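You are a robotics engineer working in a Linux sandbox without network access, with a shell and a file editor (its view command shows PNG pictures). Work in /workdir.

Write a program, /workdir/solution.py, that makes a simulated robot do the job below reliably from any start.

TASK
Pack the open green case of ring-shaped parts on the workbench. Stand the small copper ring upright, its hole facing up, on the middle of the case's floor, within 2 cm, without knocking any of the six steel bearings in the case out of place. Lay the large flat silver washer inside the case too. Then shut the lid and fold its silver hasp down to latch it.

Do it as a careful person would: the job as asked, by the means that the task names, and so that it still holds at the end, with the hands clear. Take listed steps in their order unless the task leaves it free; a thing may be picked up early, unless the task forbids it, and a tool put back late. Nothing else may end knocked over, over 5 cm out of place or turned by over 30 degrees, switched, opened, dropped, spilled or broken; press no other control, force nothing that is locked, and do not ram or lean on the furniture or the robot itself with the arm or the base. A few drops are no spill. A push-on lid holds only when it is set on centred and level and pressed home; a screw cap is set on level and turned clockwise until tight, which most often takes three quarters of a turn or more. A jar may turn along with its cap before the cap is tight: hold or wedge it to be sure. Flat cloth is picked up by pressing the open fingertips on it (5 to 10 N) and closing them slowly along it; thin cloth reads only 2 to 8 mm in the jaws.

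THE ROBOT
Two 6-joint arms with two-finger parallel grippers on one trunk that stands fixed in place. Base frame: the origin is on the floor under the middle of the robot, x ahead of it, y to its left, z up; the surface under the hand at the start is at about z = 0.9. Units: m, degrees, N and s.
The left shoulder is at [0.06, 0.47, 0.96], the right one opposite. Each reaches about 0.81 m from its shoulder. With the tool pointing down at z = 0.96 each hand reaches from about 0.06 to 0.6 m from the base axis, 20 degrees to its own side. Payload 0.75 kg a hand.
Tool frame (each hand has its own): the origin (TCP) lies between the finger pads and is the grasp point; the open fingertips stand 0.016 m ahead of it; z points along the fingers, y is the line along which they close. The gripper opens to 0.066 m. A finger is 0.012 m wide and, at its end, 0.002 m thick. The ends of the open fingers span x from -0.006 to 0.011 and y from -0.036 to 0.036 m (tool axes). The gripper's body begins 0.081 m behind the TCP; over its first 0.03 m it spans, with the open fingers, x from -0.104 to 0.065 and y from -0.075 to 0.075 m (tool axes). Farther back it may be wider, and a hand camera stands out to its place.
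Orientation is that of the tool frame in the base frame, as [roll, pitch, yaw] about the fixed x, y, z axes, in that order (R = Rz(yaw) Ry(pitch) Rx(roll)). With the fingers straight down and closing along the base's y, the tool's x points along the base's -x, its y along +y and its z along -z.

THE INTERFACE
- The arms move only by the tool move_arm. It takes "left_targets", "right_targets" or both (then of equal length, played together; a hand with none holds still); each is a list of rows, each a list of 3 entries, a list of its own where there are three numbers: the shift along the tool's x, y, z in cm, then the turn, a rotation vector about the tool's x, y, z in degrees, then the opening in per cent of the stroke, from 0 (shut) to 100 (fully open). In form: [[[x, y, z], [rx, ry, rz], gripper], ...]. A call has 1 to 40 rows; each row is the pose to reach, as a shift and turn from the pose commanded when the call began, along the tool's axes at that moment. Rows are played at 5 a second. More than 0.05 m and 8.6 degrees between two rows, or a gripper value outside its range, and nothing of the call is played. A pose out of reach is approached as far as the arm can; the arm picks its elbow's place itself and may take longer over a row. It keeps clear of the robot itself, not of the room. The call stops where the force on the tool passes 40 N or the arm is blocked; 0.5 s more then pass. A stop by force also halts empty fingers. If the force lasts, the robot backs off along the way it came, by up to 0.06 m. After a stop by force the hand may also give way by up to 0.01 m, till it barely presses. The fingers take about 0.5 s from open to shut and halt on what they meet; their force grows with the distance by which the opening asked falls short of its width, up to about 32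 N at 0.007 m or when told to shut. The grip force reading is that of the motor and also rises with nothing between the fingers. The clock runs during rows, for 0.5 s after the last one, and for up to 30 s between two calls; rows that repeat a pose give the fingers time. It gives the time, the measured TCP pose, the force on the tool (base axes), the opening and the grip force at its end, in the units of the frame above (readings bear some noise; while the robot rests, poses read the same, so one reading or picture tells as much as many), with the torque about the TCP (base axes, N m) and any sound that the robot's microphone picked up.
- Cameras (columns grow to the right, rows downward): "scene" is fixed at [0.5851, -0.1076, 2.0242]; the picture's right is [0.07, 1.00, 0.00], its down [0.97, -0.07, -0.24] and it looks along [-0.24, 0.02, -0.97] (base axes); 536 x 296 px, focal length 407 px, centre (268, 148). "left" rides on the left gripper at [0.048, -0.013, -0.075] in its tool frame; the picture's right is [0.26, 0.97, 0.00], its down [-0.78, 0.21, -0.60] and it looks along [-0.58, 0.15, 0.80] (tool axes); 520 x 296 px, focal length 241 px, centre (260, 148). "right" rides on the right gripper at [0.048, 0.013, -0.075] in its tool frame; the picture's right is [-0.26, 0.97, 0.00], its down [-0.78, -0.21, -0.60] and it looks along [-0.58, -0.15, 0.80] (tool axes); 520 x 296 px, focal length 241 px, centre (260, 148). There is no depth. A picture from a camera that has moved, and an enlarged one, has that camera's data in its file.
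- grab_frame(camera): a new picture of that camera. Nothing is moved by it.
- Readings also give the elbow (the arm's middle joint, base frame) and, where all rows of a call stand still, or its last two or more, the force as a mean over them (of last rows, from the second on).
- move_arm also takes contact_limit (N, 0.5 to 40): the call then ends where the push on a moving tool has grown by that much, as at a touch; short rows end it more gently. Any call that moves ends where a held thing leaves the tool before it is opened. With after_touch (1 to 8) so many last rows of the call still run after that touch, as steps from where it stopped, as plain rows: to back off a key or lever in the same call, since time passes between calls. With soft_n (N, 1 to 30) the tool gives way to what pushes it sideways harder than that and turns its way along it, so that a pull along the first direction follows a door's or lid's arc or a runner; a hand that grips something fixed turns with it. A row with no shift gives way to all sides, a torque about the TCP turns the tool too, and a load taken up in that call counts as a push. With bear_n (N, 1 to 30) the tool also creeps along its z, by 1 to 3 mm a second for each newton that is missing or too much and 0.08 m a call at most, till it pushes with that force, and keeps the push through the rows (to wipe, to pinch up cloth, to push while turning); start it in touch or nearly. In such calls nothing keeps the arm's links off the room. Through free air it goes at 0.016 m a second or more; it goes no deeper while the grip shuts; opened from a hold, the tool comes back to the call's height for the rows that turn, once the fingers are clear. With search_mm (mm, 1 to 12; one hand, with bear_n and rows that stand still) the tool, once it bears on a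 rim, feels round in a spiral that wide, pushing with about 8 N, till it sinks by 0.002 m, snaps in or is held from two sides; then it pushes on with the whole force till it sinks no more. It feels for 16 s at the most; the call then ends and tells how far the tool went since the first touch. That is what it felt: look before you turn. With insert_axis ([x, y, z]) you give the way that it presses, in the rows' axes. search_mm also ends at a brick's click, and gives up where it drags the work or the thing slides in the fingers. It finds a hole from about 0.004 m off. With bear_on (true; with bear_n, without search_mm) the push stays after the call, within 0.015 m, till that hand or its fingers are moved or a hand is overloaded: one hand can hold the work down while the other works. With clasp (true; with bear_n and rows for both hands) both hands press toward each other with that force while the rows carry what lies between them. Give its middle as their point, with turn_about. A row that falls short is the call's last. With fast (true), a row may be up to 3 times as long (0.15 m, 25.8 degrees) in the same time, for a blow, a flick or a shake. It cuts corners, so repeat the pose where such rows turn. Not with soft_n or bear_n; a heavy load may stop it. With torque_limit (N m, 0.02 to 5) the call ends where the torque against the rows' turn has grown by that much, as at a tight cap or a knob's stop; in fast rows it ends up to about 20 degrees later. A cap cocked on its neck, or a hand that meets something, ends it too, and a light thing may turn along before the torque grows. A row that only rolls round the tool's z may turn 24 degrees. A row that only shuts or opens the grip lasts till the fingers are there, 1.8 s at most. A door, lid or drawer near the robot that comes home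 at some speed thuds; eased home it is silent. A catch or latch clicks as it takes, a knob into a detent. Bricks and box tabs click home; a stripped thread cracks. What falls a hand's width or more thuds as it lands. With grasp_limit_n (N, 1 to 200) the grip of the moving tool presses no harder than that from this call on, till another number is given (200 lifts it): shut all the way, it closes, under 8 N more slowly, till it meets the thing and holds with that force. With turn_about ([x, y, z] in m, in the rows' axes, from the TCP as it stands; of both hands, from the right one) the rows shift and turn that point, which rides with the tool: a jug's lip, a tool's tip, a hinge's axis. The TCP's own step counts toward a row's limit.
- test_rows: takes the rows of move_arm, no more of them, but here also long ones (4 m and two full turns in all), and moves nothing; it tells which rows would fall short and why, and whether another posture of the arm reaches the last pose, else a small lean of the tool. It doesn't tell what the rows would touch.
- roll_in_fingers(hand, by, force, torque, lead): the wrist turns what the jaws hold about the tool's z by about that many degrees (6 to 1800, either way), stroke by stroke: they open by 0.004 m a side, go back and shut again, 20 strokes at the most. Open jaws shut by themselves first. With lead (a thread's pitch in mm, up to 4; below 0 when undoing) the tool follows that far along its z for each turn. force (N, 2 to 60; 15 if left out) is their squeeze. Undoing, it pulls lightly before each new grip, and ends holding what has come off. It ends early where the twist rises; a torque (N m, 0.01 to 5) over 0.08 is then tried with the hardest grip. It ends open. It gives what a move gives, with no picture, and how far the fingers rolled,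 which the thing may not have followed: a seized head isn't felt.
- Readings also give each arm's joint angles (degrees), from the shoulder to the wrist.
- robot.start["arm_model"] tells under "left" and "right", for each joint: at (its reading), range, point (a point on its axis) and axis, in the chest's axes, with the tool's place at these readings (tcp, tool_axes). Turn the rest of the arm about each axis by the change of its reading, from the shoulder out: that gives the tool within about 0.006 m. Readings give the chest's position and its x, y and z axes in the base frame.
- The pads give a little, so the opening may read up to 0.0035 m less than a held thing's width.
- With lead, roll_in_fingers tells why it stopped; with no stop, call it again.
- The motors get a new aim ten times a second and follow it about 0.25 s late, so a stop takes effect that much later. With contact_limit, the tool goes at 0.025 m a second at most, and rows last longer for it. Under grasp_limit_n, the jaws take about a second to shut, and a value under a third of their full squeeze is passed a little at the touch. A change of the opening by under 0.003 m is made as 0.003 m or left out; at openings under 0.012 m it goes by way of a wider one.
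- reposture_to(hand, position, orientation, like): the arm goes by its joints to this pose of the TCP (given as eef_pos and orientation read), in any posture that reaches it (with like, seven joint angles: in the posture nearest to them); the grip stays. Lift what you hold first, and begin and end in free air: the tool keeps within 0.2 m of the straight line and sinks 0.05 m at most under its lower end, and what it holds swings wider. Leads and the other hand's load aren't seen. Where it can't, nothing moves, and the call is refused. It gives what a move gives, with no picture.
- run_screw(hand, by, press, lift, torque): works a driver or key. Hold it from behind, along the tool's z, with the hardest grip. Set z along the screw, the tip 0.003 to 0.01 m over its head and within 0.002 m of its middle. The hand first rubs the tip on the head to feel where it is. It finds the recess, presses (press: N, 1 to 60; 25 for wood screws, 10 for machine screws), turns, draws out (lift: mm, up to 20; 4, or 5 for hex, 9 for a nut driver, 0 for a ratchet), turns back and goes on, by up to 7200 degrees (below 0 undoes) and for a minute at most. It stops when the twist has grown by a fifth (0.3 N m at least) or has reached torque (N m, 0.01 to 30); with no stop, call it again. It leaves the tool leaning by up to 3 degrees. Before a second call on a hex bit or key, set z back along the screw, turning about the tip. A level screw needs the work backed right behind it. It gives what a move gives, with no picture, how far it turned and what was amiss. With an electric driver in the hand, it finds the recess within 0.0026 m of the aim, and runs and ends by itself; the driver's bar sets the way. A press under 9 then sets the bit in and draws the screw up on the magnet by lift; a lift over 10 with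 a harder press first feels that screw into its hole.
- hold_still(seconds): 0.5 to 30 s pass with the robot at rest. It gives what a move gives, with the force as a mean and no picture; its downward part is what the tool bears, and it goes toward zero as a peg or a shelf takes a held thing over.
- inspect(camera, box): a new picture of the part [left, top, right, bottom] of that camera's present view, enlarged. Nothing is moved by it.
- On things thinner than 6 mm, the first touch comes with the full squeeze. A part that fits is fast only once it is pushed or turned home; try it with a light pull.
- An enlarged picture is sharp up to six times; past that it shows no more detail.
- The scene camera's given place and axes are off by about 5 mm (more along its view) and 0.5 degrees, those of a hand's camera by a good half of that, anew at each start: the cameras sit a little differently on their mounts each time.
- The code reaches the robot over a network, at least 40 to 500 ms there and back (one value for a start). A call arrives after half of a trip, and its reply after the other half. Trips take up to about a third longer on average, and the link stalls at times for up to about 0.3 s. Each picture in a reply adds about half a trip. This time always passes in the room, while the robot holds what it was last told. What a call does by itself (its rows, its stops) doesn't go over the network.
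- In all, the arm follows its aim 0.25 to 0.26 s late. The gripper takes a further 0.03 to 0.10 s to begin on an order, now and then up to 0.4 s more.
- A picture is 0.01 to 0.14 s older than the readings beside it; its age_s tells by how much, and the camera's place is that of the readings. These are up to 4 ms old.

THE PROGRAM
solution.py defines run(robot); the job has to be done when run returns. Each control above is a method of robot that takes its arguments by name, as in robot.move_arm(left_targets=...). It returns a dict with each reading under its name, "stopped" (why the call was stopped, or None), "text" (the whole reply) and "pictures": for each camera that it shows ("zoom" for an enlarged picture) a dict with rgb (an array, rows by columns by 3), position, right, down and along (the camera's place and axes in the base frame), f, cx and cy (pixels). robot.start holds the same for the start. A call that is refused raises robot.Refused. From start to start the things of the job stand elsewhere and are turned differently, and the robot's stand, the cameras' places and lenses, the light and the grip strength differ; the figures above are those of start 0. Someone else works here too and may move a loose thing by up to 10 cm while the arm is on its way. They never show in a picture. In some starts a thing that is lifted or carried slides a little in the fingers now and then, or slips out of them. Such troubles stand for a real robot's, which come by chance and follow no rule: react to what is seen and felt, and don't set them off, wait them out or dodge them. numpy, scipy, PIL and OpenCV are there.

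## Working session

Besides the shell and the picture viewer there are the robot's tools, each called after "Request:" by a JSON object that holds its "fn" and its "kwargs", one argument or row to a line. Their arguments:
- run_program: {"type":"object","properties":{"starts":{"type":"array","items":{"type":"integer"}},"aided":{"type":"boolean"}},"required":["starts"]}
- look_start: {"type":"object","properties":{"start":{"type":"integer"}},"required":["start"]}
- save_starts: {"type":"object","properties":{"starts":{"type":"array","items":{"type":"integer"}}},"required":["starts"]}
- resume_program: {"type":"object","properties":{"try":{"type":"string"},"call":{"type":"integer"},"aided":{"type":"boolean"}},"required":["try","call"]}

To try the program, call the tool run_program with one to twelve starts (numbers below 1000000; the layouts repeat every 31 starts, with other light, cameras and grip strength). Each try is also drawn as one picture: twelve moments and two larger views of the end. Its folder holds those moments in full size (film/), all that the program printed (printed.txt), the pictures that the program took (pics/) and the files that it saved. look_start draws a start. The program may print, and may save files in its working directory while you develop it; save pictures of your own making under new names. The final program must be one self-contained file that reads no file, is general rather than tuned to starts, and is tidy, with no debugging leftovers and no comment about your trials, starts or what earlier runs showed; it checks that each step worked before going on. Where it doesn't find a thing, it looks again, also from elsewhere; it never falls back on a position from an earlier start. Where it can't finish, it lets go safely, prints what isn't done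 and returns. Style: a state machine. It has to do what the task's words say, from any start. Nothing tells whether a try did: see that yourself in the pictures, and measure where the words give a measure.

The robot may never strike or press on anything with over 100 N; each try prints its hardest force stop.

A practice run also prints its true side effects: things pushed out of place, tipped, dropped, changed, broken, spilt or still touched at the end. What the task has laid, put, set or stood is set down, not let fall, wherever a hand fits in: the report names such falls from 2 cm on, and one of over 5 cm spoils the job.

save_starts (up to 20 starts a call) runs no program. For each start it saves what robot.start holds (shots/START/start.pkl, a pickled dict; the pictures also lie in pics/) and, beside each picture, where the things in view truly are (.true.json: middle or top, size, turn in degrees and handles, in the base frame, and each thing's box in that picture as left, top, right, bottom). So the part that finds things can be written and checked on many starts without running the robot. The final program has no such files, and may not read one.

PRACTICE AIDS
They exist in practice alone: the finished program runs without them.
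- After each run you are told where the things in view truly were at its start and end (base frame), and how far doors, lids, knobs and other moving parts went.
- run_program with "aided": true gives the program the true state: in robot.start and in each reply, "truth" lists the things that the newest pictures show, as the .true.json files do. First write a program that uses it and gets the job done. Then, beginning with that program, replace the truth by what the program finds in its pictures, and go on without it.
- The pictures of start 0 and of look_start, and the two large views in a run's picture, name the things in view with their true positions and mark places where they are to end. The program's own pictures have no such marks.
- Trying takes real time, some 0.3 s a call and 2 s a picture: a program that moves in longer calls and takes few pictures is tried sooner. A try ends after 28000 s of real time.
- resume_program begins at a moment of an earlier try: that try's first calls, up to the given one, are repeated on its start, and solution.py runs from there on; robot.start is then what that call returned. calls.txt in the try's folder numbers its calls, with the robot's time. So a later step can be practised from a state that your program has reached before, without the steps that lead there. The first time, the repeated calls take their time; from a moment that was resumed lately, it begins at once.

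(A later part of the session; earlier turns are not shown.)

View /workdir/my/a.png

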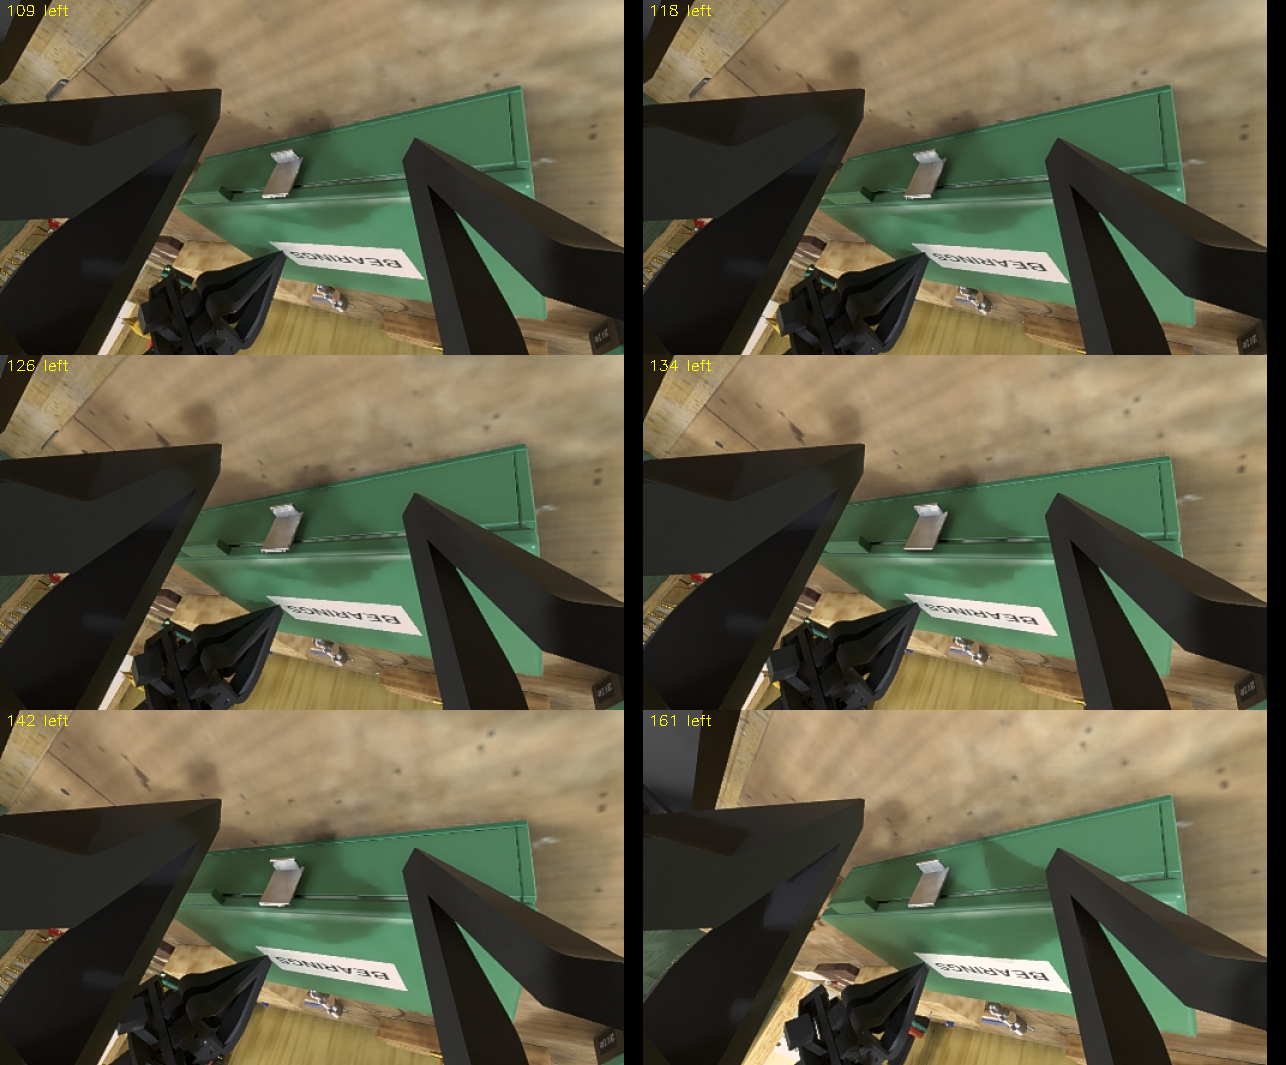

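```bash
cd /workdir && wc -l src/*.py && cat src/e2_job.py
```

```text
   83 src/a_head.py
  187 src/b_cam.py
   72 src/c1_case.py
  183 src/c2_find.py
  295 src/d_arm.py
  196 src/e1_plan.py
  452 src/e2_job.py
 1468 total
# ---------------------------------------------------------------- the job

class GiveUp(Exception):
    """The job cannot be finished."""


class Job:
    """State machine. Each state looks whether its goal holds, works on it if not, and names the next state."""
    STEPS = {"survey": "survey the bench", "place_ring": "stand the ring in the case",
             "place_washer": "lay the washer in the case", "shut_lid": "shut the lid", "latch": "latch the hasp"}
    TRIES = {"survey": 2, "place_ring": 12, "place_washer": 10, "shut_lid": 8, "latch": 3}

    def __init__(self, robot):
        self.robot, self.bench = robot, BenchMap()
        self.left, self.right = self.arms = [Arm(robot, side, self.bench) for side in ("left", "right")]
        self.eye = View.of(robot.start["pictures"]["scene"])
        self.case = self.case_seen = self.back = self.clutter = None
        self.bearings, self.bearings_in_view, self.misses = [], 0, []
        self.parts, self.laid = {}, set()
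        self.tries = dict.fromkeys(self.TRIES, 0)

    def run(self):
        state = "survey"
        try:
            while state is not None:
                self.tries[state] += 1
                if self.tries[state] > self.TRIES[state]:
                    raise GiveUp("it did not work in several tries")
                try:
                    state = getattr(self, state)()
                except self.robot.Refused:
                    self.let_go()
        except GiveUp as reason:
            self.let_go()
            steps = list(self.STEPS.values())
            print(f"Not done ({reason}): " + ", ".join(steps[steps.index(self.STEPS[state]):]))
        else:
            print("Done: the ring and the washer are in the case, the lid is shut and the hasp is latched.")

    # ------------------------------------------------------------ states

    def survey(self):
        for arm in self.arms:
            self.park(arm)
        tiles = list(self.tiles())
        for view, hidden in tiles:
            self.bench.add(view, hidden)
        self.bench.finish()
        self.clutter = find_clutter(self.bench)
        self.locate_case()
        self.back = self.case.middle[0] + CASE_X + 0.015
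        for kind in (RING, WASHER):
            self.note(kind, self.likeliest(kind, tiles))
        for arm in self.arms:
            self.align(arm)
        self.locate_bearings()
        return "place_ring"

    def place_ring(self):
        ring = self.locate(RING)
        goal = self.case.world([0, 0, FLOOR_Z])
        if ring.lying is None and apart(ring.foot, goal) < 0.012 and self.is_laid(RING, "place_ring"):
            return "place_washer"
        self.transfer(RING, goal)
        return "place_ring"

    def place_washer(self):
        washer = self.locate(WASHER)
        if not (self.case.holds(washer.foot) and self.is_laid(WASHER, "place_washer")):
            self.transfer(WASHER, self.washer_spot())
            return "place_washer"
        ring = self.locate(RING)
        if ring.lying is not None or apart(ring.foot, self.case.middle) > 0.015:
            return "place_ring"
        unseen = self.bearings_in_view - self.bearings_in_place()
        if unseen > 0:
            print(f"{unseen} of the bearings are no longer seen in their places.")
        return "shut_lid"

    def shut_lid(self):
        self.locate_case()
        if self.case.lid < 30 or self.bearings_in_place() < self.bearings_in_view / 2:
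            return "latch"
        self.lower_lid(self.right)
        self.park(self.right)
        return "shut_lid"

    def latch(self):
        self.locate_case(shut=True)
        latched = False
        if self.hold_lid(self.right):
            for overshoot in HASP_OVERSHOOTS:
                latched = self.fold_hasp(self.left, overshoot)
                if latched or not self.right.is_bearing():
                    break
            self.left.adrift |= not latched
        self.right.ease_off()
        self.let_go()
        return None if latched else "shut_lid"

    # ------------------------------------------------------------ looking

    def zoom(self, middle, times):
        """An enlarged picture of the scene camera, and what the arms hide of it."""
        size = np.array(self.eye.rgb.shape[1::-1])
        half = size / times / 2
        middle = np.clip(middle, half, size - half)
        frame = np.r_[middle - half, middle + half].round().astype(int).tolist()
        view = View.of(self.robot.inspect(camera="scene", box=frame)["pictures"]["zoom"])
        return view, view.cover(self.left.solids() + self.right.solids())

    def zoom_on(self, point, times):
        return self.zoom(self.eye.pixels(point), times)

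    def tiles(self, times=2.75):
        """Overlapping enlarged pictures of all the bench that the scene camera shows."""
        size = np.array(self.eye.rgb.shape[1::-1])
        places = self.bench.grid[::10, ::10]
        wanted = self.eye.pixels(places[on_bench(places, 0.06)])
        for step in np.ndindex(3, 3):
            middle = size / times / 2 + np.array(step) * (size - size / times) / 2
            if np.all(np.abs(wanted - middle) < size / 6, 1).sum() > 5:
                yield self.zoom(middle, times)

    def hand_views(self, near):
        """Pictures of the bench and into the case through the hands, first from nearest to that point."""
        for arm in sorted(self.arms, key=lambda arm: apart(arm.shoulder, near)):
            side = np.sign(arm.shoulder[1])
            places = [(x, side * y, lean) for x, lean in ((0.29, 0), (0.38, 15)) for y in (0.39, 0.22)] + [(0.29, 0, 5)]
            if self.case is not None:
                places.append((self.case.middle[0] - 0.07, self.case.middle[1] + 0.05 * side, 15))
            for x, y, lean in sorted(places, key=lambda place: apart(np.array(place), near)):
                arm.grip = STROKE
                if arm.move((np.array([x, y, BENCH_Z + 0.17]), tool_axes(0, lean))):
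                    yield self.hand_look(arm)
            self.park(arm)

    @staticmethod
    def hand_look(arm):
        view = arm.look()
        return view, ~arm.unhidden(view)

    def locate_case(self, shut=False):
        """Find the case anew: near where it was, in the whole scene, else through the hands."""
        if self.case is not None and self.refit_case(shut):
            return
        self.case_seen = None
        whole = View.of(self.robot.grab_frame(camera="scene")["pictures"]["scene"])
        case = find_case(whole, whole.cover(self.left.solids() + self.right.solids()), shut)
        if case is not None:
            self.case = case
            self.refit_case(shut)
            return
        views = self.hand_views(np.zeros(3))
        self.case = next(filter(None, (find_case(view, hidden, shut) for view, hidden in views)), None)
        self.let_go()
        if self.case is None:
            raise GiveUp("the case was not found")

    def refit_case(self, shut=False):
        """Measure the case closely, near where it was. True if it is there."""
        point = self.case.world([0.02, 0, BENCH_Z + 0.06])
        view, hidden = self.zoom_on(point, 1.8)
        case = find_case(view, hidden, shut)
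        if case is not None:
            self.case, self.case_seen = case, (point, grow(is_green(view.rgb) | hidden, 5))
        return case is not None

    def case_has_moved(self):
        """True if green shows where there was none when the case was last measured."""
        if self.case_seen is None:
            return False
        point, before = self.case_seen
        view, hidden = self.zoom_on(point, 1.8)
        return without_specks(is_green(view.rgb) & ~before & ~hidden, 3).sum() > 100

    def sightings(self, kind, view, hidden, near=None):
        """The parts of that kind in the picture; with near, only those close to that part."""
        if kind is RING:
            found = find_rings(view, hidden, self.case)
        elif near is None:
            found = find_washers(view, hidden, self.case, self.case.middle + BENCH_Z * UP, BENCH_Z, 0.7)
        else:
            found = find_washers(view, hidden, self.case, near.foot, near.foot[2], 0.03)
        return [part for part in found if near is None or apart(part.foot, near.foot) < 0.025]

    def misses_at(self, part):
        """Headings with which a hand has failed to take something at the part's place."""
        return [heading for foot, heading in self.misses if apart(part.foot, foot) < 0.012]

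    def likeliest(self, kind, views):
        found = [part for view, hidden in views for part in self.sightings(kind, view, hidden)]
        for part in sorted(found, key=lambda part: (len(self.misses_at(part)), -part.clarity)):
            confirmed = self.confirm(kind, part)
            if confirmed is not None:
                return confirmed
        return None

    def confirm(self, kind, part):
        """The part as the closest picture of the scene camera shows it, or None."""
        if not self.eye.shows(part.foot):
            return None
        return next(iter(self.sightings(kind, *self.zoom_on(part.foot, 6), near=part)), None)

    def note(self, kind, part):
        self.parts.pop(kind, None)
        if part is not None:
            self.parts[kind] = part

    def locate(self, kind):
        """Find the case and the part anew: where it was, all over the scene, else through the hands."""
        self.locate_case()
        last = self.parts.get(kind)
        part = None if last is None or self.misses_at(last) else self.confirm(kind, last)
        part = part or self.likeliest(kind, self.tiles())
        if part is None or len(self.misses_at(part)) == 3:
            near = last.foot if last is not None else self.right.shoulder if kind is RING else self.left.shoulder
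            found = (seen for view in self.hand_views(near) for seen in self.sightings(kind, *view))
            part = next((seen for seen in found if not self.misses_at(seen)), part)
            self.let_go()
        if part is None:
            raise GiveUp(f"the {kind.name} was not found")
        self.note(kind, part)
        return part

    def is_laid(self, kind, state):
        """A part that slipped into the case is taken up again and set down, as long as tries are left."""
        return kind in self.laid or self.tries[state] >= self.TRIES[state] - 2

    def locate_bearings(self):
        """Find all the bearings; the hands look for those that the scene camera does not show."""
        self.bearings = self.see_bearings()[:BEARING_COUNT]
        self.bearings_in_view = len(self.bearings)
        views = self.hand_views(self.case.middle)
        while len(self.bearings) < BEARING_COUNT and (view := next(views, None)):
            self.bearings += [bearing for bearing in find_bearings(*view, self.case)
                              if all(apart(bearing, known) > 2 * BEARING_R for known in self.bearings)]
        self.let_go()

    def see_bearings(self):
        return find_bearings(*self.zoom_on(self.case.world([0, 0, FLOOR_Z]), 3), self.case)

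    def bearings_in_place(self):
        now = self.see_bearings()
        return sum(any(apart(was, bearing) < 0.008 for bearing in now) for was in self.bearings)

    # ------------------------------------------------------------ moving about

    def travel(self, arm, pose):
        """Rise, and go to the pose by the lane in front of the open lid. A stop is tried again once."""
        lane = np.inf if self.case is None else self.case.middle[0] - 0.05
        for _ in range(2):
            gripping = arm.is_gripping
            high = overhead(arm.pose)
            way = [(np.r_[lane, p[1:]], R) for p, R in (high, pose) if p[0] > lane] + [pose]
            if high[0][2] - arm.pose[0][2] < 0.01 or arm.move(high, step=0.015):
                arm.anchor()
                if arm.move(*way, step=0.03):
                    return True
            if gripping and not arm.is_gripping:
                break
        return False

    def park(self, arm):
        if np.linalg.norm(arm.pose[0] - arm.rest[0]) > 0.05:
            self.travel(arm, arm.rest)

    def let_go(self):
        """Put whatever is held back where it was taken, and take both hands out of the way."""
        for arm in self.arms:
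            try:
                if arm.is_gripping:
                    self.travel(arm, overhead(arm.taken_at))
                    arm.move(raised(arm.taken_at, -PRESS), step=0.008)
                    arm.set_grip(arm.opening + 0.01)
                self.park(arm)
            except self.robot.Refused:
                print(f"The {arm.side} arm could not be taken back.")

    def align(self, arm):
        """Look at the bench beside the case till the hand knows its true pose."""
        for aside in (0.22, 0.32, 0.12):
            p = np.array([0.3, self.case.middle[1] + np.sign(arm.shoulder[1]) * aside, BENCH_Z + 0.11])
            if self.travel(arm, (p, tool_axes(arm.bearing_of(p) / 2, 5))):
                arm.look()
            if arm.placed_at is not None:
                break
        self.park(arm)

    # ------------------------------------------------------------ the ring and the washer

    def bits(self, kind):
        """The small things that the hand must not touch while it moves a part of that kind."""
        bits = [(self.case.world(bearing), BEARING_R, FLOOR_Z + BEARING_H) for bearing in self.bearings]
        return bits + [(part.foot, other.radius, part.foot[2] + other.height)
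                       for other, part in self.parts.items() if other is not kind]

    def washer_spot(self):
        """The roomiest place on the case's long middle line, on the left arm's side if that is as good."""
        spots = self.case.world(level_grid((-0.004, -0.08), (5, 81), FLOOR_Z, 0.002).reshape(-1, 3))
        room = np.min([apart(spots, middle) - radius for middle, radius, _ in self.bits(WASHER)], 0)
        return spots[np.argmax(room - 0.05 * apart(spots, self.left.shoulder))]

    def transfer(self, kind, goal):
        """Move the part to the goal, or as far toward it as one arm can."""
        part = self.parts[kind]
        plan = Planner(self.arms, self.case, self.back, self.clutter, self.bits(kind), kind, part,
                       self.misses_at(part)).plan(goal)
        if plan is None:
            raise GiveUp(f"no hand gets at the {kind.name}")
        if not self.take(kind, part, plan):
            self.misses.append((part.foot, plan.take[0]))
        else:
            self.laid.discard(kind)
            if self.carry(kind, plan) and self.set_down(kind, part, plan):
                self.laid.add(kind)
                self.note(kind, Part(plan.goal))
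        self.let_go()

    def take(self, kind, part, plan):
        """Come down on the part, looking on the way whether it is still there. True if the jaws hold it."""
        arm, pose = plan.arm, kind.grasp(part.foot, *plan.take)
        arm.grip = kind.opening
        if not self.travel(arm, overhead(pose)):
            return False
        arm.look()
        for height in kind.hovers:
            if not arm.move(raised(pose, height), step=0.015):
                return False
            seen = self.sightings(kind, *self.hand_look(arm), near=part)
            if seen and apart(seen[0].foot, part.foot) < 0.008:
                pose = kind.grasp(seen[0].foot, *plan.take)
            elif seen or height == kind.hovers[0] and not self.misses_at(part):
                return False
        if not (arm.settle(*raised(pose, kind.hovers[-1]))
                and arm.move(raised(pose, 0 if kind.gap else -PRESS), step=0.004)):
            return False
        arm.set_grip(0.0)
        arm.taken_at, held = arm.pose, kind.is_held(arm)
        if not held:
            arm.set_grip(kind.opening)
        return held

    def carry(self, kind, plan):
        """Bring the part over its goal; a goal in the case follows the case. True if the part is still held."""
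        arm, inside = plan.arm, self.case.holds(plan.goal)
        local = self.case.local([plan.gate, plan.goal])
        for _ in range(3):
            if not self.travel(arm, overhead(kind.grasp(plan.gate, *plan.leave))):
                return False
            if not (inside and self.case_has_moved()):
                arm.look()
                return arm.move(overhead(kind.grasp(plan.goal, *plan.leave))) and kind.is_held(arm)
            self.park(arm)
            self.refit_case()
            plan.gate, plan.goal = self.case.world(local)
        return False

    def set_down(self, kind, part, plan):
        """Lower the part till it bears on the ground, and let go. True if it was held till then."""
        arm = plan.arm
        grip_height = arm.taken_at[0][2] - kind.grasp(part.foot, *plan.take)[0][2]
        pose = raised(kind.grasp(plan.goal, *plan.leave), grip_height)
        if not (arm.move(raised(pose, 0.014), step=0.012) and arm.settle(*raised(pose, 0.014), 0.003, 2)):
            return False
        arm.move(raised(pose, -PRESS), step=0.004)
        if arm.pose[0][2] > pose[0][2] + 0.012:
            return False
        held = kind.is_held(arm)
        arm.set_grip(2 * kind.radius + 0.008)
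        return held

    # ------------------------------------------------------------ the lid and the hasp

    def astride(self, angle, slant, depth=0.028):
        """Pose with the lid's right edge between the jaws; they tip from slant to a wedge as the lid comes down."""
        hinge, axes = self.case.lid_frame(angle)
        outward, across, top = axes.T
        tip, sway = (np.radians(np.interp(angle, (15, 70, 110), ends)) for ends in ((28, 0, -slant), (20, 5, 0)))
        R = pointing(np.cos(tip) * across - np.sin(tip) * top - np.tan(sway) * outward, -outward)
        return hinge + axes @ [0.135, -CASE_Y, LID_T / 2] - R @ (TIP - [0, 0, depth]), R

    def lower_lid(self, arm):
        """Guide the lid down between loose jaws, and draw the lower finger out over the rim."""
        loose, start = 0.042, self.case.lid
        slant = next((s for s in range(12, 40, 2) if arm.stretch(*self.astride(110, s)) < WRIST_REACH), 40)
        end = next(a for a in range(10, 45) if self.astride(a, slant)[0][2]
                   - tips_below(self.astride(a, slant)[1], loose) > BENCH_Z + CASE_H + 0.007)
        arm.grip = STROKE
        p, R = self.astride(start, slant, -0.04)
        if not (arm.move((p + self.case.axes @ [-0.06, -0.03, 0.02], R), step=0.03) and arm.move((p, R))):
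            return
        if self.case_has_moved() or not arm.settle(p, R, 0.003, 2):
            return
        if arm.move(self.astride(start, slant), step=0.015):
            arm.grip = loose
            arm.move(*[self.astride(a, slant) for a in np.linspace(start, end, 25)[1:]], step=0.015)
        p, R = arm.pose
        arm.move((p + self.case.axes @ [0, -0.05, 0.004], R), step=0.005)
        arm.move((p + self.case.axes @ [0, -0.08, 0.06], R))

    def hold_lid(self, arm):
        """Press the lid home with shut fingers and keep the case from sliding. True if the lid is down."""
        spot = self.case.world([0, -0.06, BENCH_Z + CASE_H + LID_T])
        heading = turn("z", arm.bearing_of(spot) + 10)[:, 0]
        for lean in np.radians(range(25, 56, 3)):
            R = pointing(np.sin(lean) * heading - np.cos(lean) * UP, self.case.axes[:, 0])
            pose = (np.r_[(spot - R @ TIP)[:2], spot[2] + tips_below(R, 0)], R)
            if arm.stretch(*raised(pose, 0.03)) < WRIST_REACH - 0.015:
                break
        arm.grip = 0.0
        if not arm.move(raised(pose, 0.06), step=0.03) or self.case_has_moved():
            return False
        arm.move(raised(pose, -0.004), step=0.008)
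        arm.bear_down(21)
        return abs(arm.pose[0][2] - pose[0][2]) < 0.008

    def at_hasp(self, angle, off):
        """Pose with the shut fingertips that far off the hasp's plate, when that stands at the angle."""
        ahead, left = self.case.axes.T[:2]
        R = pointing(0.4 * ahead - 0.2 * left - 0.9 * UP, ahead)
        edge = TIP + [np.interp(angle, (0, HASP_OPEN), (-0.004, 0.002)), 0, TIP_SKIN]
        return self.case.world(HASP_PIVOT + turn("y", angle) @ [-off, 0, -0.0205]) - R @ edge, R

    def sees_hasp_down(self, arm):
        """Look along the case's wall, where the hasp's slant shows."""
        arm.grip = STROKE
        viewpoint = self.case.world(HASP_PIVOT + [-0.052, 0.08, 0.032])
        arm.move((viewpoint, turn("z", -48) @ self.at_hasp(0, 0)[1]), step=0.03)
        angle = find_hasp(*self.hand_look(arm), self.case)
        return angle is not None and angle < 2

    def fold_hasp(self, arm, overshoot):
        """Stroke the hasp down along its arc with shut fingertips, and press it home. True if it is seen down."""
        arm.grip = 0.0
        if not arm.move(raised(self.at_hasp(0, 0.07), 0.055), step=0.03):
            return False
        arm.look()
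        above = self.at_hasp(HASP_OPEN, 0.015)
        if not (arm.move(raised(above, 0.02), above) and arm.settle(*self.at_hasp(HASP_OPEN, 0.012), 0.002, 2)):
            return False
        home, R = self.at_hasp(0, 0)
        ahead, swing = self.case.axes[:, 0], np.cross(UP, home - arm.shoulder)
        pressed = home + overshoot * swing / (swing @ ahead)
        arm.move(*[self.at_hasp(a, 0.002) for a in range(HASP_OPEN, -1, -16)], (pressed, R), step=0.003)
        self.case.middle += ahead * max(0, (arm.pose[0] - home) @ ahead)
        arm.move(self.at_hasp(0, 0.008), self.at_hasp(0, 0.04), step=0.008)
        return self.sees_hasp_down(arm)


def run(robot):
    Job(robot).run()
```

```bash
cd /workdir && cat src/a_head.py src/b_cam.py src/c1_case.py
```

```text
"""Pack the bearing case: stand the copper ring in it, add the washer, shut the lid, latch the hasp.

All places are kept in the frame of a top view of the bench that is stitched from the scene camera.
Each hand finds its true pose in that frame by matching its own camera against the wood's grain.
"""
from dataclasses import dataclass

import cv2
import numpy as np
from scipy.optimize import least_squares
from scipy.spatial.transform import Rotation as Rot

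UP = np.array([0.0, 0.0, 1.0])
BENCH_Z = 0.9
WORK_AREA = (0.25, -0.56), (0.70, 0.62)

# The parts (m).
RING_R, RING_H = 0.010, 0.016
WASHER_R, WASHER_H = 0.018, 0.002
BEARING_R, BEARING_H, BEARING_COUNT = 0.011, 0.007, 6
CASE_X, CASE_Y, CASE_H, CASE_WALL = 0.085, 0.130, 0.048, 0.007
FLOOR_Z = BENCH_Z + 0.005
LID_T = 0.012
HASP_PIVOT = np.array([-0.088, 0.0, BENCH_Z + 0.057])
HASP_LENGTH, HASP_OPEN = 0.030, 80

# The hand (m, tool axes).
STROKE = 0.066
TIP = np.array([0.0032, 0.0, 0.016])
TIP_HALF = 0.0048
WRIST_BACK = 0.2
TIP_SKIN = 0.002
WRIST_REACH = 0.585
CARRY_Z = BENCH_Z + 0.086
PRESS = 0.006
HASP_OVERSHOOTS = 0.007, 0.012, 0.017, 0.023, 0.030


def unit(v):
    return v / np.linalg.norm(v)


def apart(a, b):
    """Level distance."""
    return np.linalg.norm((a - b)[..., :2], axis=-1)


def turn(axis, degrees):
    return Rot.from_euler(axis, degrees, degrees=True).as_matrix()


def rotvec(R):
    return Rot.from_matrix(R).as_rotvec()


def rotmat(v):
    return Rot.from_rotvec(v).as_matrix()


def tool_axes(heading, lean):
    """Tool with level jaws; its fingers point down and, by lean, along heading (the tool's -x)."""
    return turn("z", heading) @ turn("y", 180 - lean)


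def pointing(fingers, ahead):
    """Tool whose fingers point the given way, with its -x as near to ahead as may be."""
    z = unit(np.array(fingers, float))
    x = unit((z @ ahead) * z - ahead)
    return np.stack([x, np.cross(z, x), z], 1)


def box(xs, ys, zs):
    return np.array([(x, y, z) for x in xs for y in ys for z in zs], float)


def grow(mask, size):
    return cv2.dilate(mask.astype(np.uint8), np.ones((size, size), np.uint8)) > 0


def without_specks(mask, size):
    return cv2.morphologyEx(mask.astype(np.uint8), cv2.MORPH_OPEN, np.ones((size, size), np.uint8)) > 0


# ---------------------------------------------------------------- pictures

class View:
    """A picture with its pinhole camera."""

    def __init__(self, rgb, pos, axes, f, centre):
        self.rgb, self.pos, self.axes, self.f, self.centre = rgb, pos, axes, f, centre

    @classmethod
    def of(cls, pic):
        axes = Rot.from_matrix(np.stack([pic["right"], pic["down"], pic["along"]], 1)).as_matrix()
        centre = np.array([pic["cx"], pic["cy"]]) - 0.5
        return cls(np.asarray(pic["rgb"], np.uint8), np.array(pic["position"], float), axes, pic["f"], centre)

    def placed(self, pos, axes):
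        return View(self.rgb, pos, axes, self.f, self.centre)

    def pixels(self, points):
        q = (np.asarray(points, float) - self.pos) @ self.axes
        return self.centre + self.f * q[..., :2] / np.maximum(q[..., 2:], 1e-3)

    def on_level(self, pixels, z):
        q = (np.asarray(pixels, float) - self.centre) / self.f
        ray = np.concatenate([q, np.ones_like(q[..., :1])], -1) @ self.axes.T
        return self.pos + ray * (z - self.pos[2]) / np.minimum(ray[..., 2:], -1e-3)

    def shows(self, points, margin=1):
        uv = self.pixels(points)
        return np.all((uv >= margin) & (uv <= np.array(self.rgb.shape[1::-1]) - 1 - margin), -1)

    def sample(self, image, points):
        uv = np.clip(self.pixels(points), -1e4, 1e4).astype(np.float32)
        return cv2.remap(image, uv[..., 0], uv[..., 1], cv2.INTER_LINEAR, borderMode=cv2.BORDER_REPLICATE)

    def cover(self, solids):
        """Mask of the pixels that the convex solids hide."""
        mask = np.zeros(self.rgb.shape[:2], np.uint8)
        for solid in solids:
            uv = np.clip(self.pixels(solid), -5000, 5000).round().astype(np.int32)
            cv2.fillConvexPoly(mask, cv2.convexHull(uv), 1)
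        return mask > 0


def level_grid(corner, shape, z, cell=0.001):
    i, j = np.meshgrid(np.arange(shape[0]), np.arange(shape[1]), indexing="ij")
    return np.stack([corner[0] + i * cell, corner[1] + j * cell, np.full(i.shape, z)], -1)


def tones(rgb):
    """Log brightness, red over green and green over blue."""
    r, g, b = np.moveaxis(np.log(rgb.astype(np.float32) + 8), -1, 0)
    return (r + g + b) / 3, r - g, g - b


def is_green(rgb):
    _, red, yellow = tones(cv2.GaussianBlur(rgb, (0, 0), 0.7))
    return (red < -0.15) & (yellow > 0.3 * red + 0.05)


def outside_by(view, solids, pixels):
    """Signed distance of the pixels from the joint outline of convex solids."""
    distances = []
    for solid in solids:
        uv = view.pixels(solid)
        hull = uv[cv2.convexHull(uv.astype(np.float32), returnPoints=False)[:, 0]]
        edge = np.roll(hull, -1, 0) - hull
        normal = edge[:, ::-1] * [1, -1] / np.maximum(np.linalg.norm(edge, axis=1, keepdims=True), 1e-9)
        distances.append((pixels @ normal.T - (hull * normal).sum(1)).max(1))
    return np.min(distances, 0)


def fit_outline(view, pixels, solids_of, guess, steps, slacks):
    """Parameters at which the solids' outline runs through the pixels, and the misses left."""
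    x = np.array(guess, float) / steps
    for slack in slacks:
        fit = least_squares(lambda p: outside_by(view, solids_of(p * steps), pixels), x,
                            loss="cauchy", f_scale=slack, max_nfev=25)
        x = fit.x
    return x * steps, np.abs(fit.fun)


def outline_of(mask, fine=1):
    """Outer border of a mask that is fine times the picture's size, without the picture's frame."""
    contours, _ = cv2.findContours(mask.astype(np.uint8), cv2.RETR_EXTERNAL, cv2.CHAIN_APPROX_NONE)
    if not contours:
        return np.zeros((0, 2))
    points = np.concatenate(contours)[:, 0]
    inner = np.all((points > 0) & (points < np.array(mask.shape[::-1]) - 1), 1)
    return (points[inner] + 0.5) / fine - 0.5


def enlarge(image, fine):
    return cv2.resize(image, None, fx=fine, fy=fine, interpolation=cv2.INTER_CUBIC)


def grain(rgb, valid):
    """Fine texture of a top view, free of light and shade."""
    light, weight = tones(rgb)[0], valid.astype(np.float32)

    def blur(sigma):
        return cv2.GaussianBlur(light * weight, (0, 0), sigma) / (cv2.GaussianBlur(weight, (0, 0), sigma) + 1e-4)
    return np.clip(blur(1.0) - blur(5.0), -0.15, 0.15) * weight


class BenchMap:
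    """Top view of the bench, one cell a millimetre."""
    CORNER, SHAPE, PATCH = np.array([0.2, -0.62]), (520, 1240), 12

    def __init__(self):
        self.grid = level_grid(self.CORNER, self.SHAPE, BENCH_Z)
        self.rgb = np.zeros(self.SHAPE + (3,), np.uint8)
        self.seen = np.zeros(self.SHAPE, bool)
        self.grain = np.zeros(self.SHAPE, np.float32)

    def add(self, view, hidden=None):
        new = view.shows(self.grid)
        if hidden is not None:
            new &= view.sample(hidden.astype(np.float32), self.grid) < 0.01
        self.rgb[new] = view.sample(view.rgb, self.grid)[new]
        self.seen |= new

    def finish(self):
        self.grain = grain(self.rgb, self.seen & ~grow(is_green(self.rgb), 7))

    def matches(self, view, free, reach):
        """Pixels of the view, and the places on the bench whose grain they show."""
        half = self.PATCH
        middle = (view.pos[:2] + 0.05 * view.axes[:2, 2] - self.CORNER) * 1000
        (i0, j0), (i1, j1) = (np.clip(middle + d, 0, self.SHAPE).astype(int) for d in (-200, 200))
        grid = self.grid[i0:i1, j0:j1]
        ray = grid - view.pos
        valid = view.shows(grid) & (view.sample(free.astype(np.float32), grid) > 0.99)
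        valid &= -ray[..., 2] > 0.45 * np.linalg.norm(ray, axis=-1)
        seen = grain(view.sample(cv2.GaussianBlur(view.rgb, (0, 0), 0.6), grid), valid)
        filled = cv2.boxFilter(valid.astype(np.float32), -1, (2 * half + 1,) * 2, borderType=cv2.BORDER_CONSTANT)
        pixels, places = [], []
        for i, j in np.argwhere(filled[half:-half:8, half:-half:8] > 0.85) * 8:
            a, b = max(0, i0 + i - reach), max(0, j0 + j - reach)
            window = self.grain[a:i0 + i + 2 * half + reach + 1, b:j0 + j + 2 * half + reach + 1]
            score = cv2.matchTemplate(window, seen[i:i + 2 * half + 1, j:j + 2 * half + 1], cv2.TM_CCOEFF_NORMED)
            peak = sharp_peak(score)
            if peak is not None:
                pixels.append(view.pixels(grid[i + half, j + half]))
                places.append(self.CORNER + (peak + [a + half, b + half]) / 1000)
        return np.reshape(pixels, (-1, 2)), np.reshape(places, (-1, 2))

    def register(self, view, free, pivot, doubt):
        """Shift and turn about pivot that set the view right, or None; doubt is (m, rad) of the guess."""
        prior = np.diag(1 / np.repeat(doubt, 3) ** 2)
        x = np.zeros(6)

        def moved(x):
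            R = rotmat(x[3:])
            return view.placed(pivot + x[:3] + R @ (view.pos - pivot), R @ view.axes)

        def misses(x):
            return moved(x).on_level(pixels, BENCH_Z)[:, :2] - places

        for reach, slacks in ((int(8 + 2500 * doubt[0]), (0.005, 0.003, 0.0015)), (8, (0.0015,)), (4, (0.0007,))):
            pixels, places = self.matches(moved(x), free, reach)
            if len(pixels) < 15:
                return None
            if reach > 8:
                miss = misses(x)
                x[:2] -= miss[np.argmax((np.linalg.norm(miss[:, None] - miss, axis=2) < 0.005).sum(1))]
            for slack in np.repeat(slacks, 4):
                miss = misses(x)
                weight = 0.5 / slack / (1 + (miss ** 2).sum(1, keepdims=True) / slack ** 2)
                J = np.stack([((misses(x + 1e-5 * d) - miss) * weight).ravel() / 1e-5 for d in np.eye(6)], 1)
                x = x - np.linalg.solve(J.T @ J + prior, J.T @ (miss * weight).ravel() + prior @ x)
        good = np.linalg.norm(misses(x), axis=1) < 0.001
        return x if good.sum() >= 15 and good.mean() > 0.6 else None


def sharp_peak(score):
    """Place of a correlation's peak, if that is high and sharp both ways."""
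    i, j = np.unravel_index(np.argmax(score), score.shape)
    if score[i, j] < 0.6 or not (0 < i < score.shape[0] - 1 and 0 < j < score.shape[1] - 1):
        return None
    n = score[i - 1:i + 2, j - 1:j + 2].astype(float)
    mixed = (n[0, 2] + n[2, 0] - n[0, 0] - n[2, 2]) / 4
    bend = np.array([[2 * n[1, 1] - n[0, 1] - n[2, 1], mixed], [mixed, 2 * n[1, 1] - n[1, 0] - n[1, 2]]])
    if np.linalg.eigvalsh(bend)[0] < 0.012:
        return None
    return np.array([i, j]) + np.linalg.solve(bend, [(n[2, 1] - n[0, 1]) / 2, (n[1, 2] - n[1, 0]) / 2])


# ---------------------------------------------------------------- finding things

class Case:
    """The case: its middle, its yaw and the lid's angle (degrees). Its own x points to the hinge."""

    def __init__(self, x, y, yaw, lid=0.0):
        self.middle, self.yaw, self.lid = np.array([x, y, 0.0]), yaw, lid
        self.axes = turn("z", yaw)

    def world(self, points):
        return self.middle + np.asarray(points, float) @ self.axes.T

    def local(self, points):
        return (np.asarray(points, float) - self.middle) @ self.axes

    def lid_frame(self, angle):
        """Hinge point and axes: from the hinge to the free edge, along the hinge, out of the lid's top."""
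        a = np.radians(angle)
        axes = np.array([[-np.cos(a), 0, np.sin(a)], [0, 1, 0], [np.sin(a), 0, np.cos(a)]])
        return self.world([CASE_X, 0, BENCH_Z + CASE_H]), self.axes @ axes

    def solids(self):
        hinge, axes = self.lid_frame(self.lid)
        return [self.world(box((-CASE_X, CASE_X), (-CASE_Y, CASE_Y), (BENCH_Z, BENCH_Z + CASE_H))),
                hinge + box((0, 2 * CASE_X), (-CASE_Y, CASE_Y), (0, LID_T)) @ axes.T]

    def hasp_solids(self, angle):
        parts = (box((-0.001, 0), (-0.0115, 0.0115), (-HASP_LENGTH, 0)),
                 box((-0.010, 0), (-0.009, 0.009), (-HASP_LENGTH, 0.002 - HASP_LENGTH)))
        return [self.world(HASP_PIVOT + part @ turn("y", angle).T) for part in parts]

    def holds(self, points, margin=0.0):
        return np.all(np.abs(self.local(points)[..., :2]) + CASE_WALL + margin < [CASE_X, CASE_Y], -1)

    def ground(self, point):
        return FLOOR_Z if self.holds(point) else BENCH_Z


def find_case(view, hidden, shut=False):
    """Fit the case's outline to the largest green patch; None if it does not fit."""
    green = ~without_specks(~is_green(view.rgb), 3)
    count, labels, stats, centres = cv2.connectedComponentsWithStats(green.astype(np.uint8))
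    if count < 2:
        return None
    largest = 1 + np.argmax(stats[1:, cv2.CC_STAT_AREA])
    patch = labels == largest
    pixels = outline_of(enlarge(patch.astype(np.float32), 2) > 0.5, 2)
    pixels = pixels[~hidden[tuple(pixels.round().astype(int).T[::-1])]]
    x, y, _ = view.on_level(centres[largest], BENCH_Z + CASE_H)
    if shut:
        pixels = pixels[view.on_level(pixels, BENCH_Z + CASE_H)[:, 0] < x + 0.7 * CASE_X]
    if len(pixels) < 100:
        return None
    pixels = pixels[::len(pixels) // 300 + 1]
    per_mm = 0.001 * view.f / np.linalg.norm(view.pos - [x, y, BENCH_Z])
    best, best_score = None, 0.0
    for lid in [0] if shut else [110, 60, 10]:
        for yaw in (0, -30, 30):
            count = 3 if shut else 4
            fit, miss = fit_outline(view, pixels, lambda p: Case(*p).solids(), (x - 0.0003 * lid, y, yaw, lid)[:count],
                                    np.array([0.01, 0.01, 4, 5])[:count], per_mm * np.array([15, 4, 1.5]))
            case = Case(*fit)
            model = view.cover(case.solids()) & ~hidden
            filled = (model & patch).sum() / max((model | patch & ~hidden).sum(), 1)
            score = np.mean(miss < 1 + 2 * per_mm)
            if score > best_score and filled > 0.6 and -15 < case.lid < 125 and abs(case.yaw) < 50:
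                best, best_score = case, score
            if best_score > 0.85:
                return best
    return best if best_score > 0.55 else None
```

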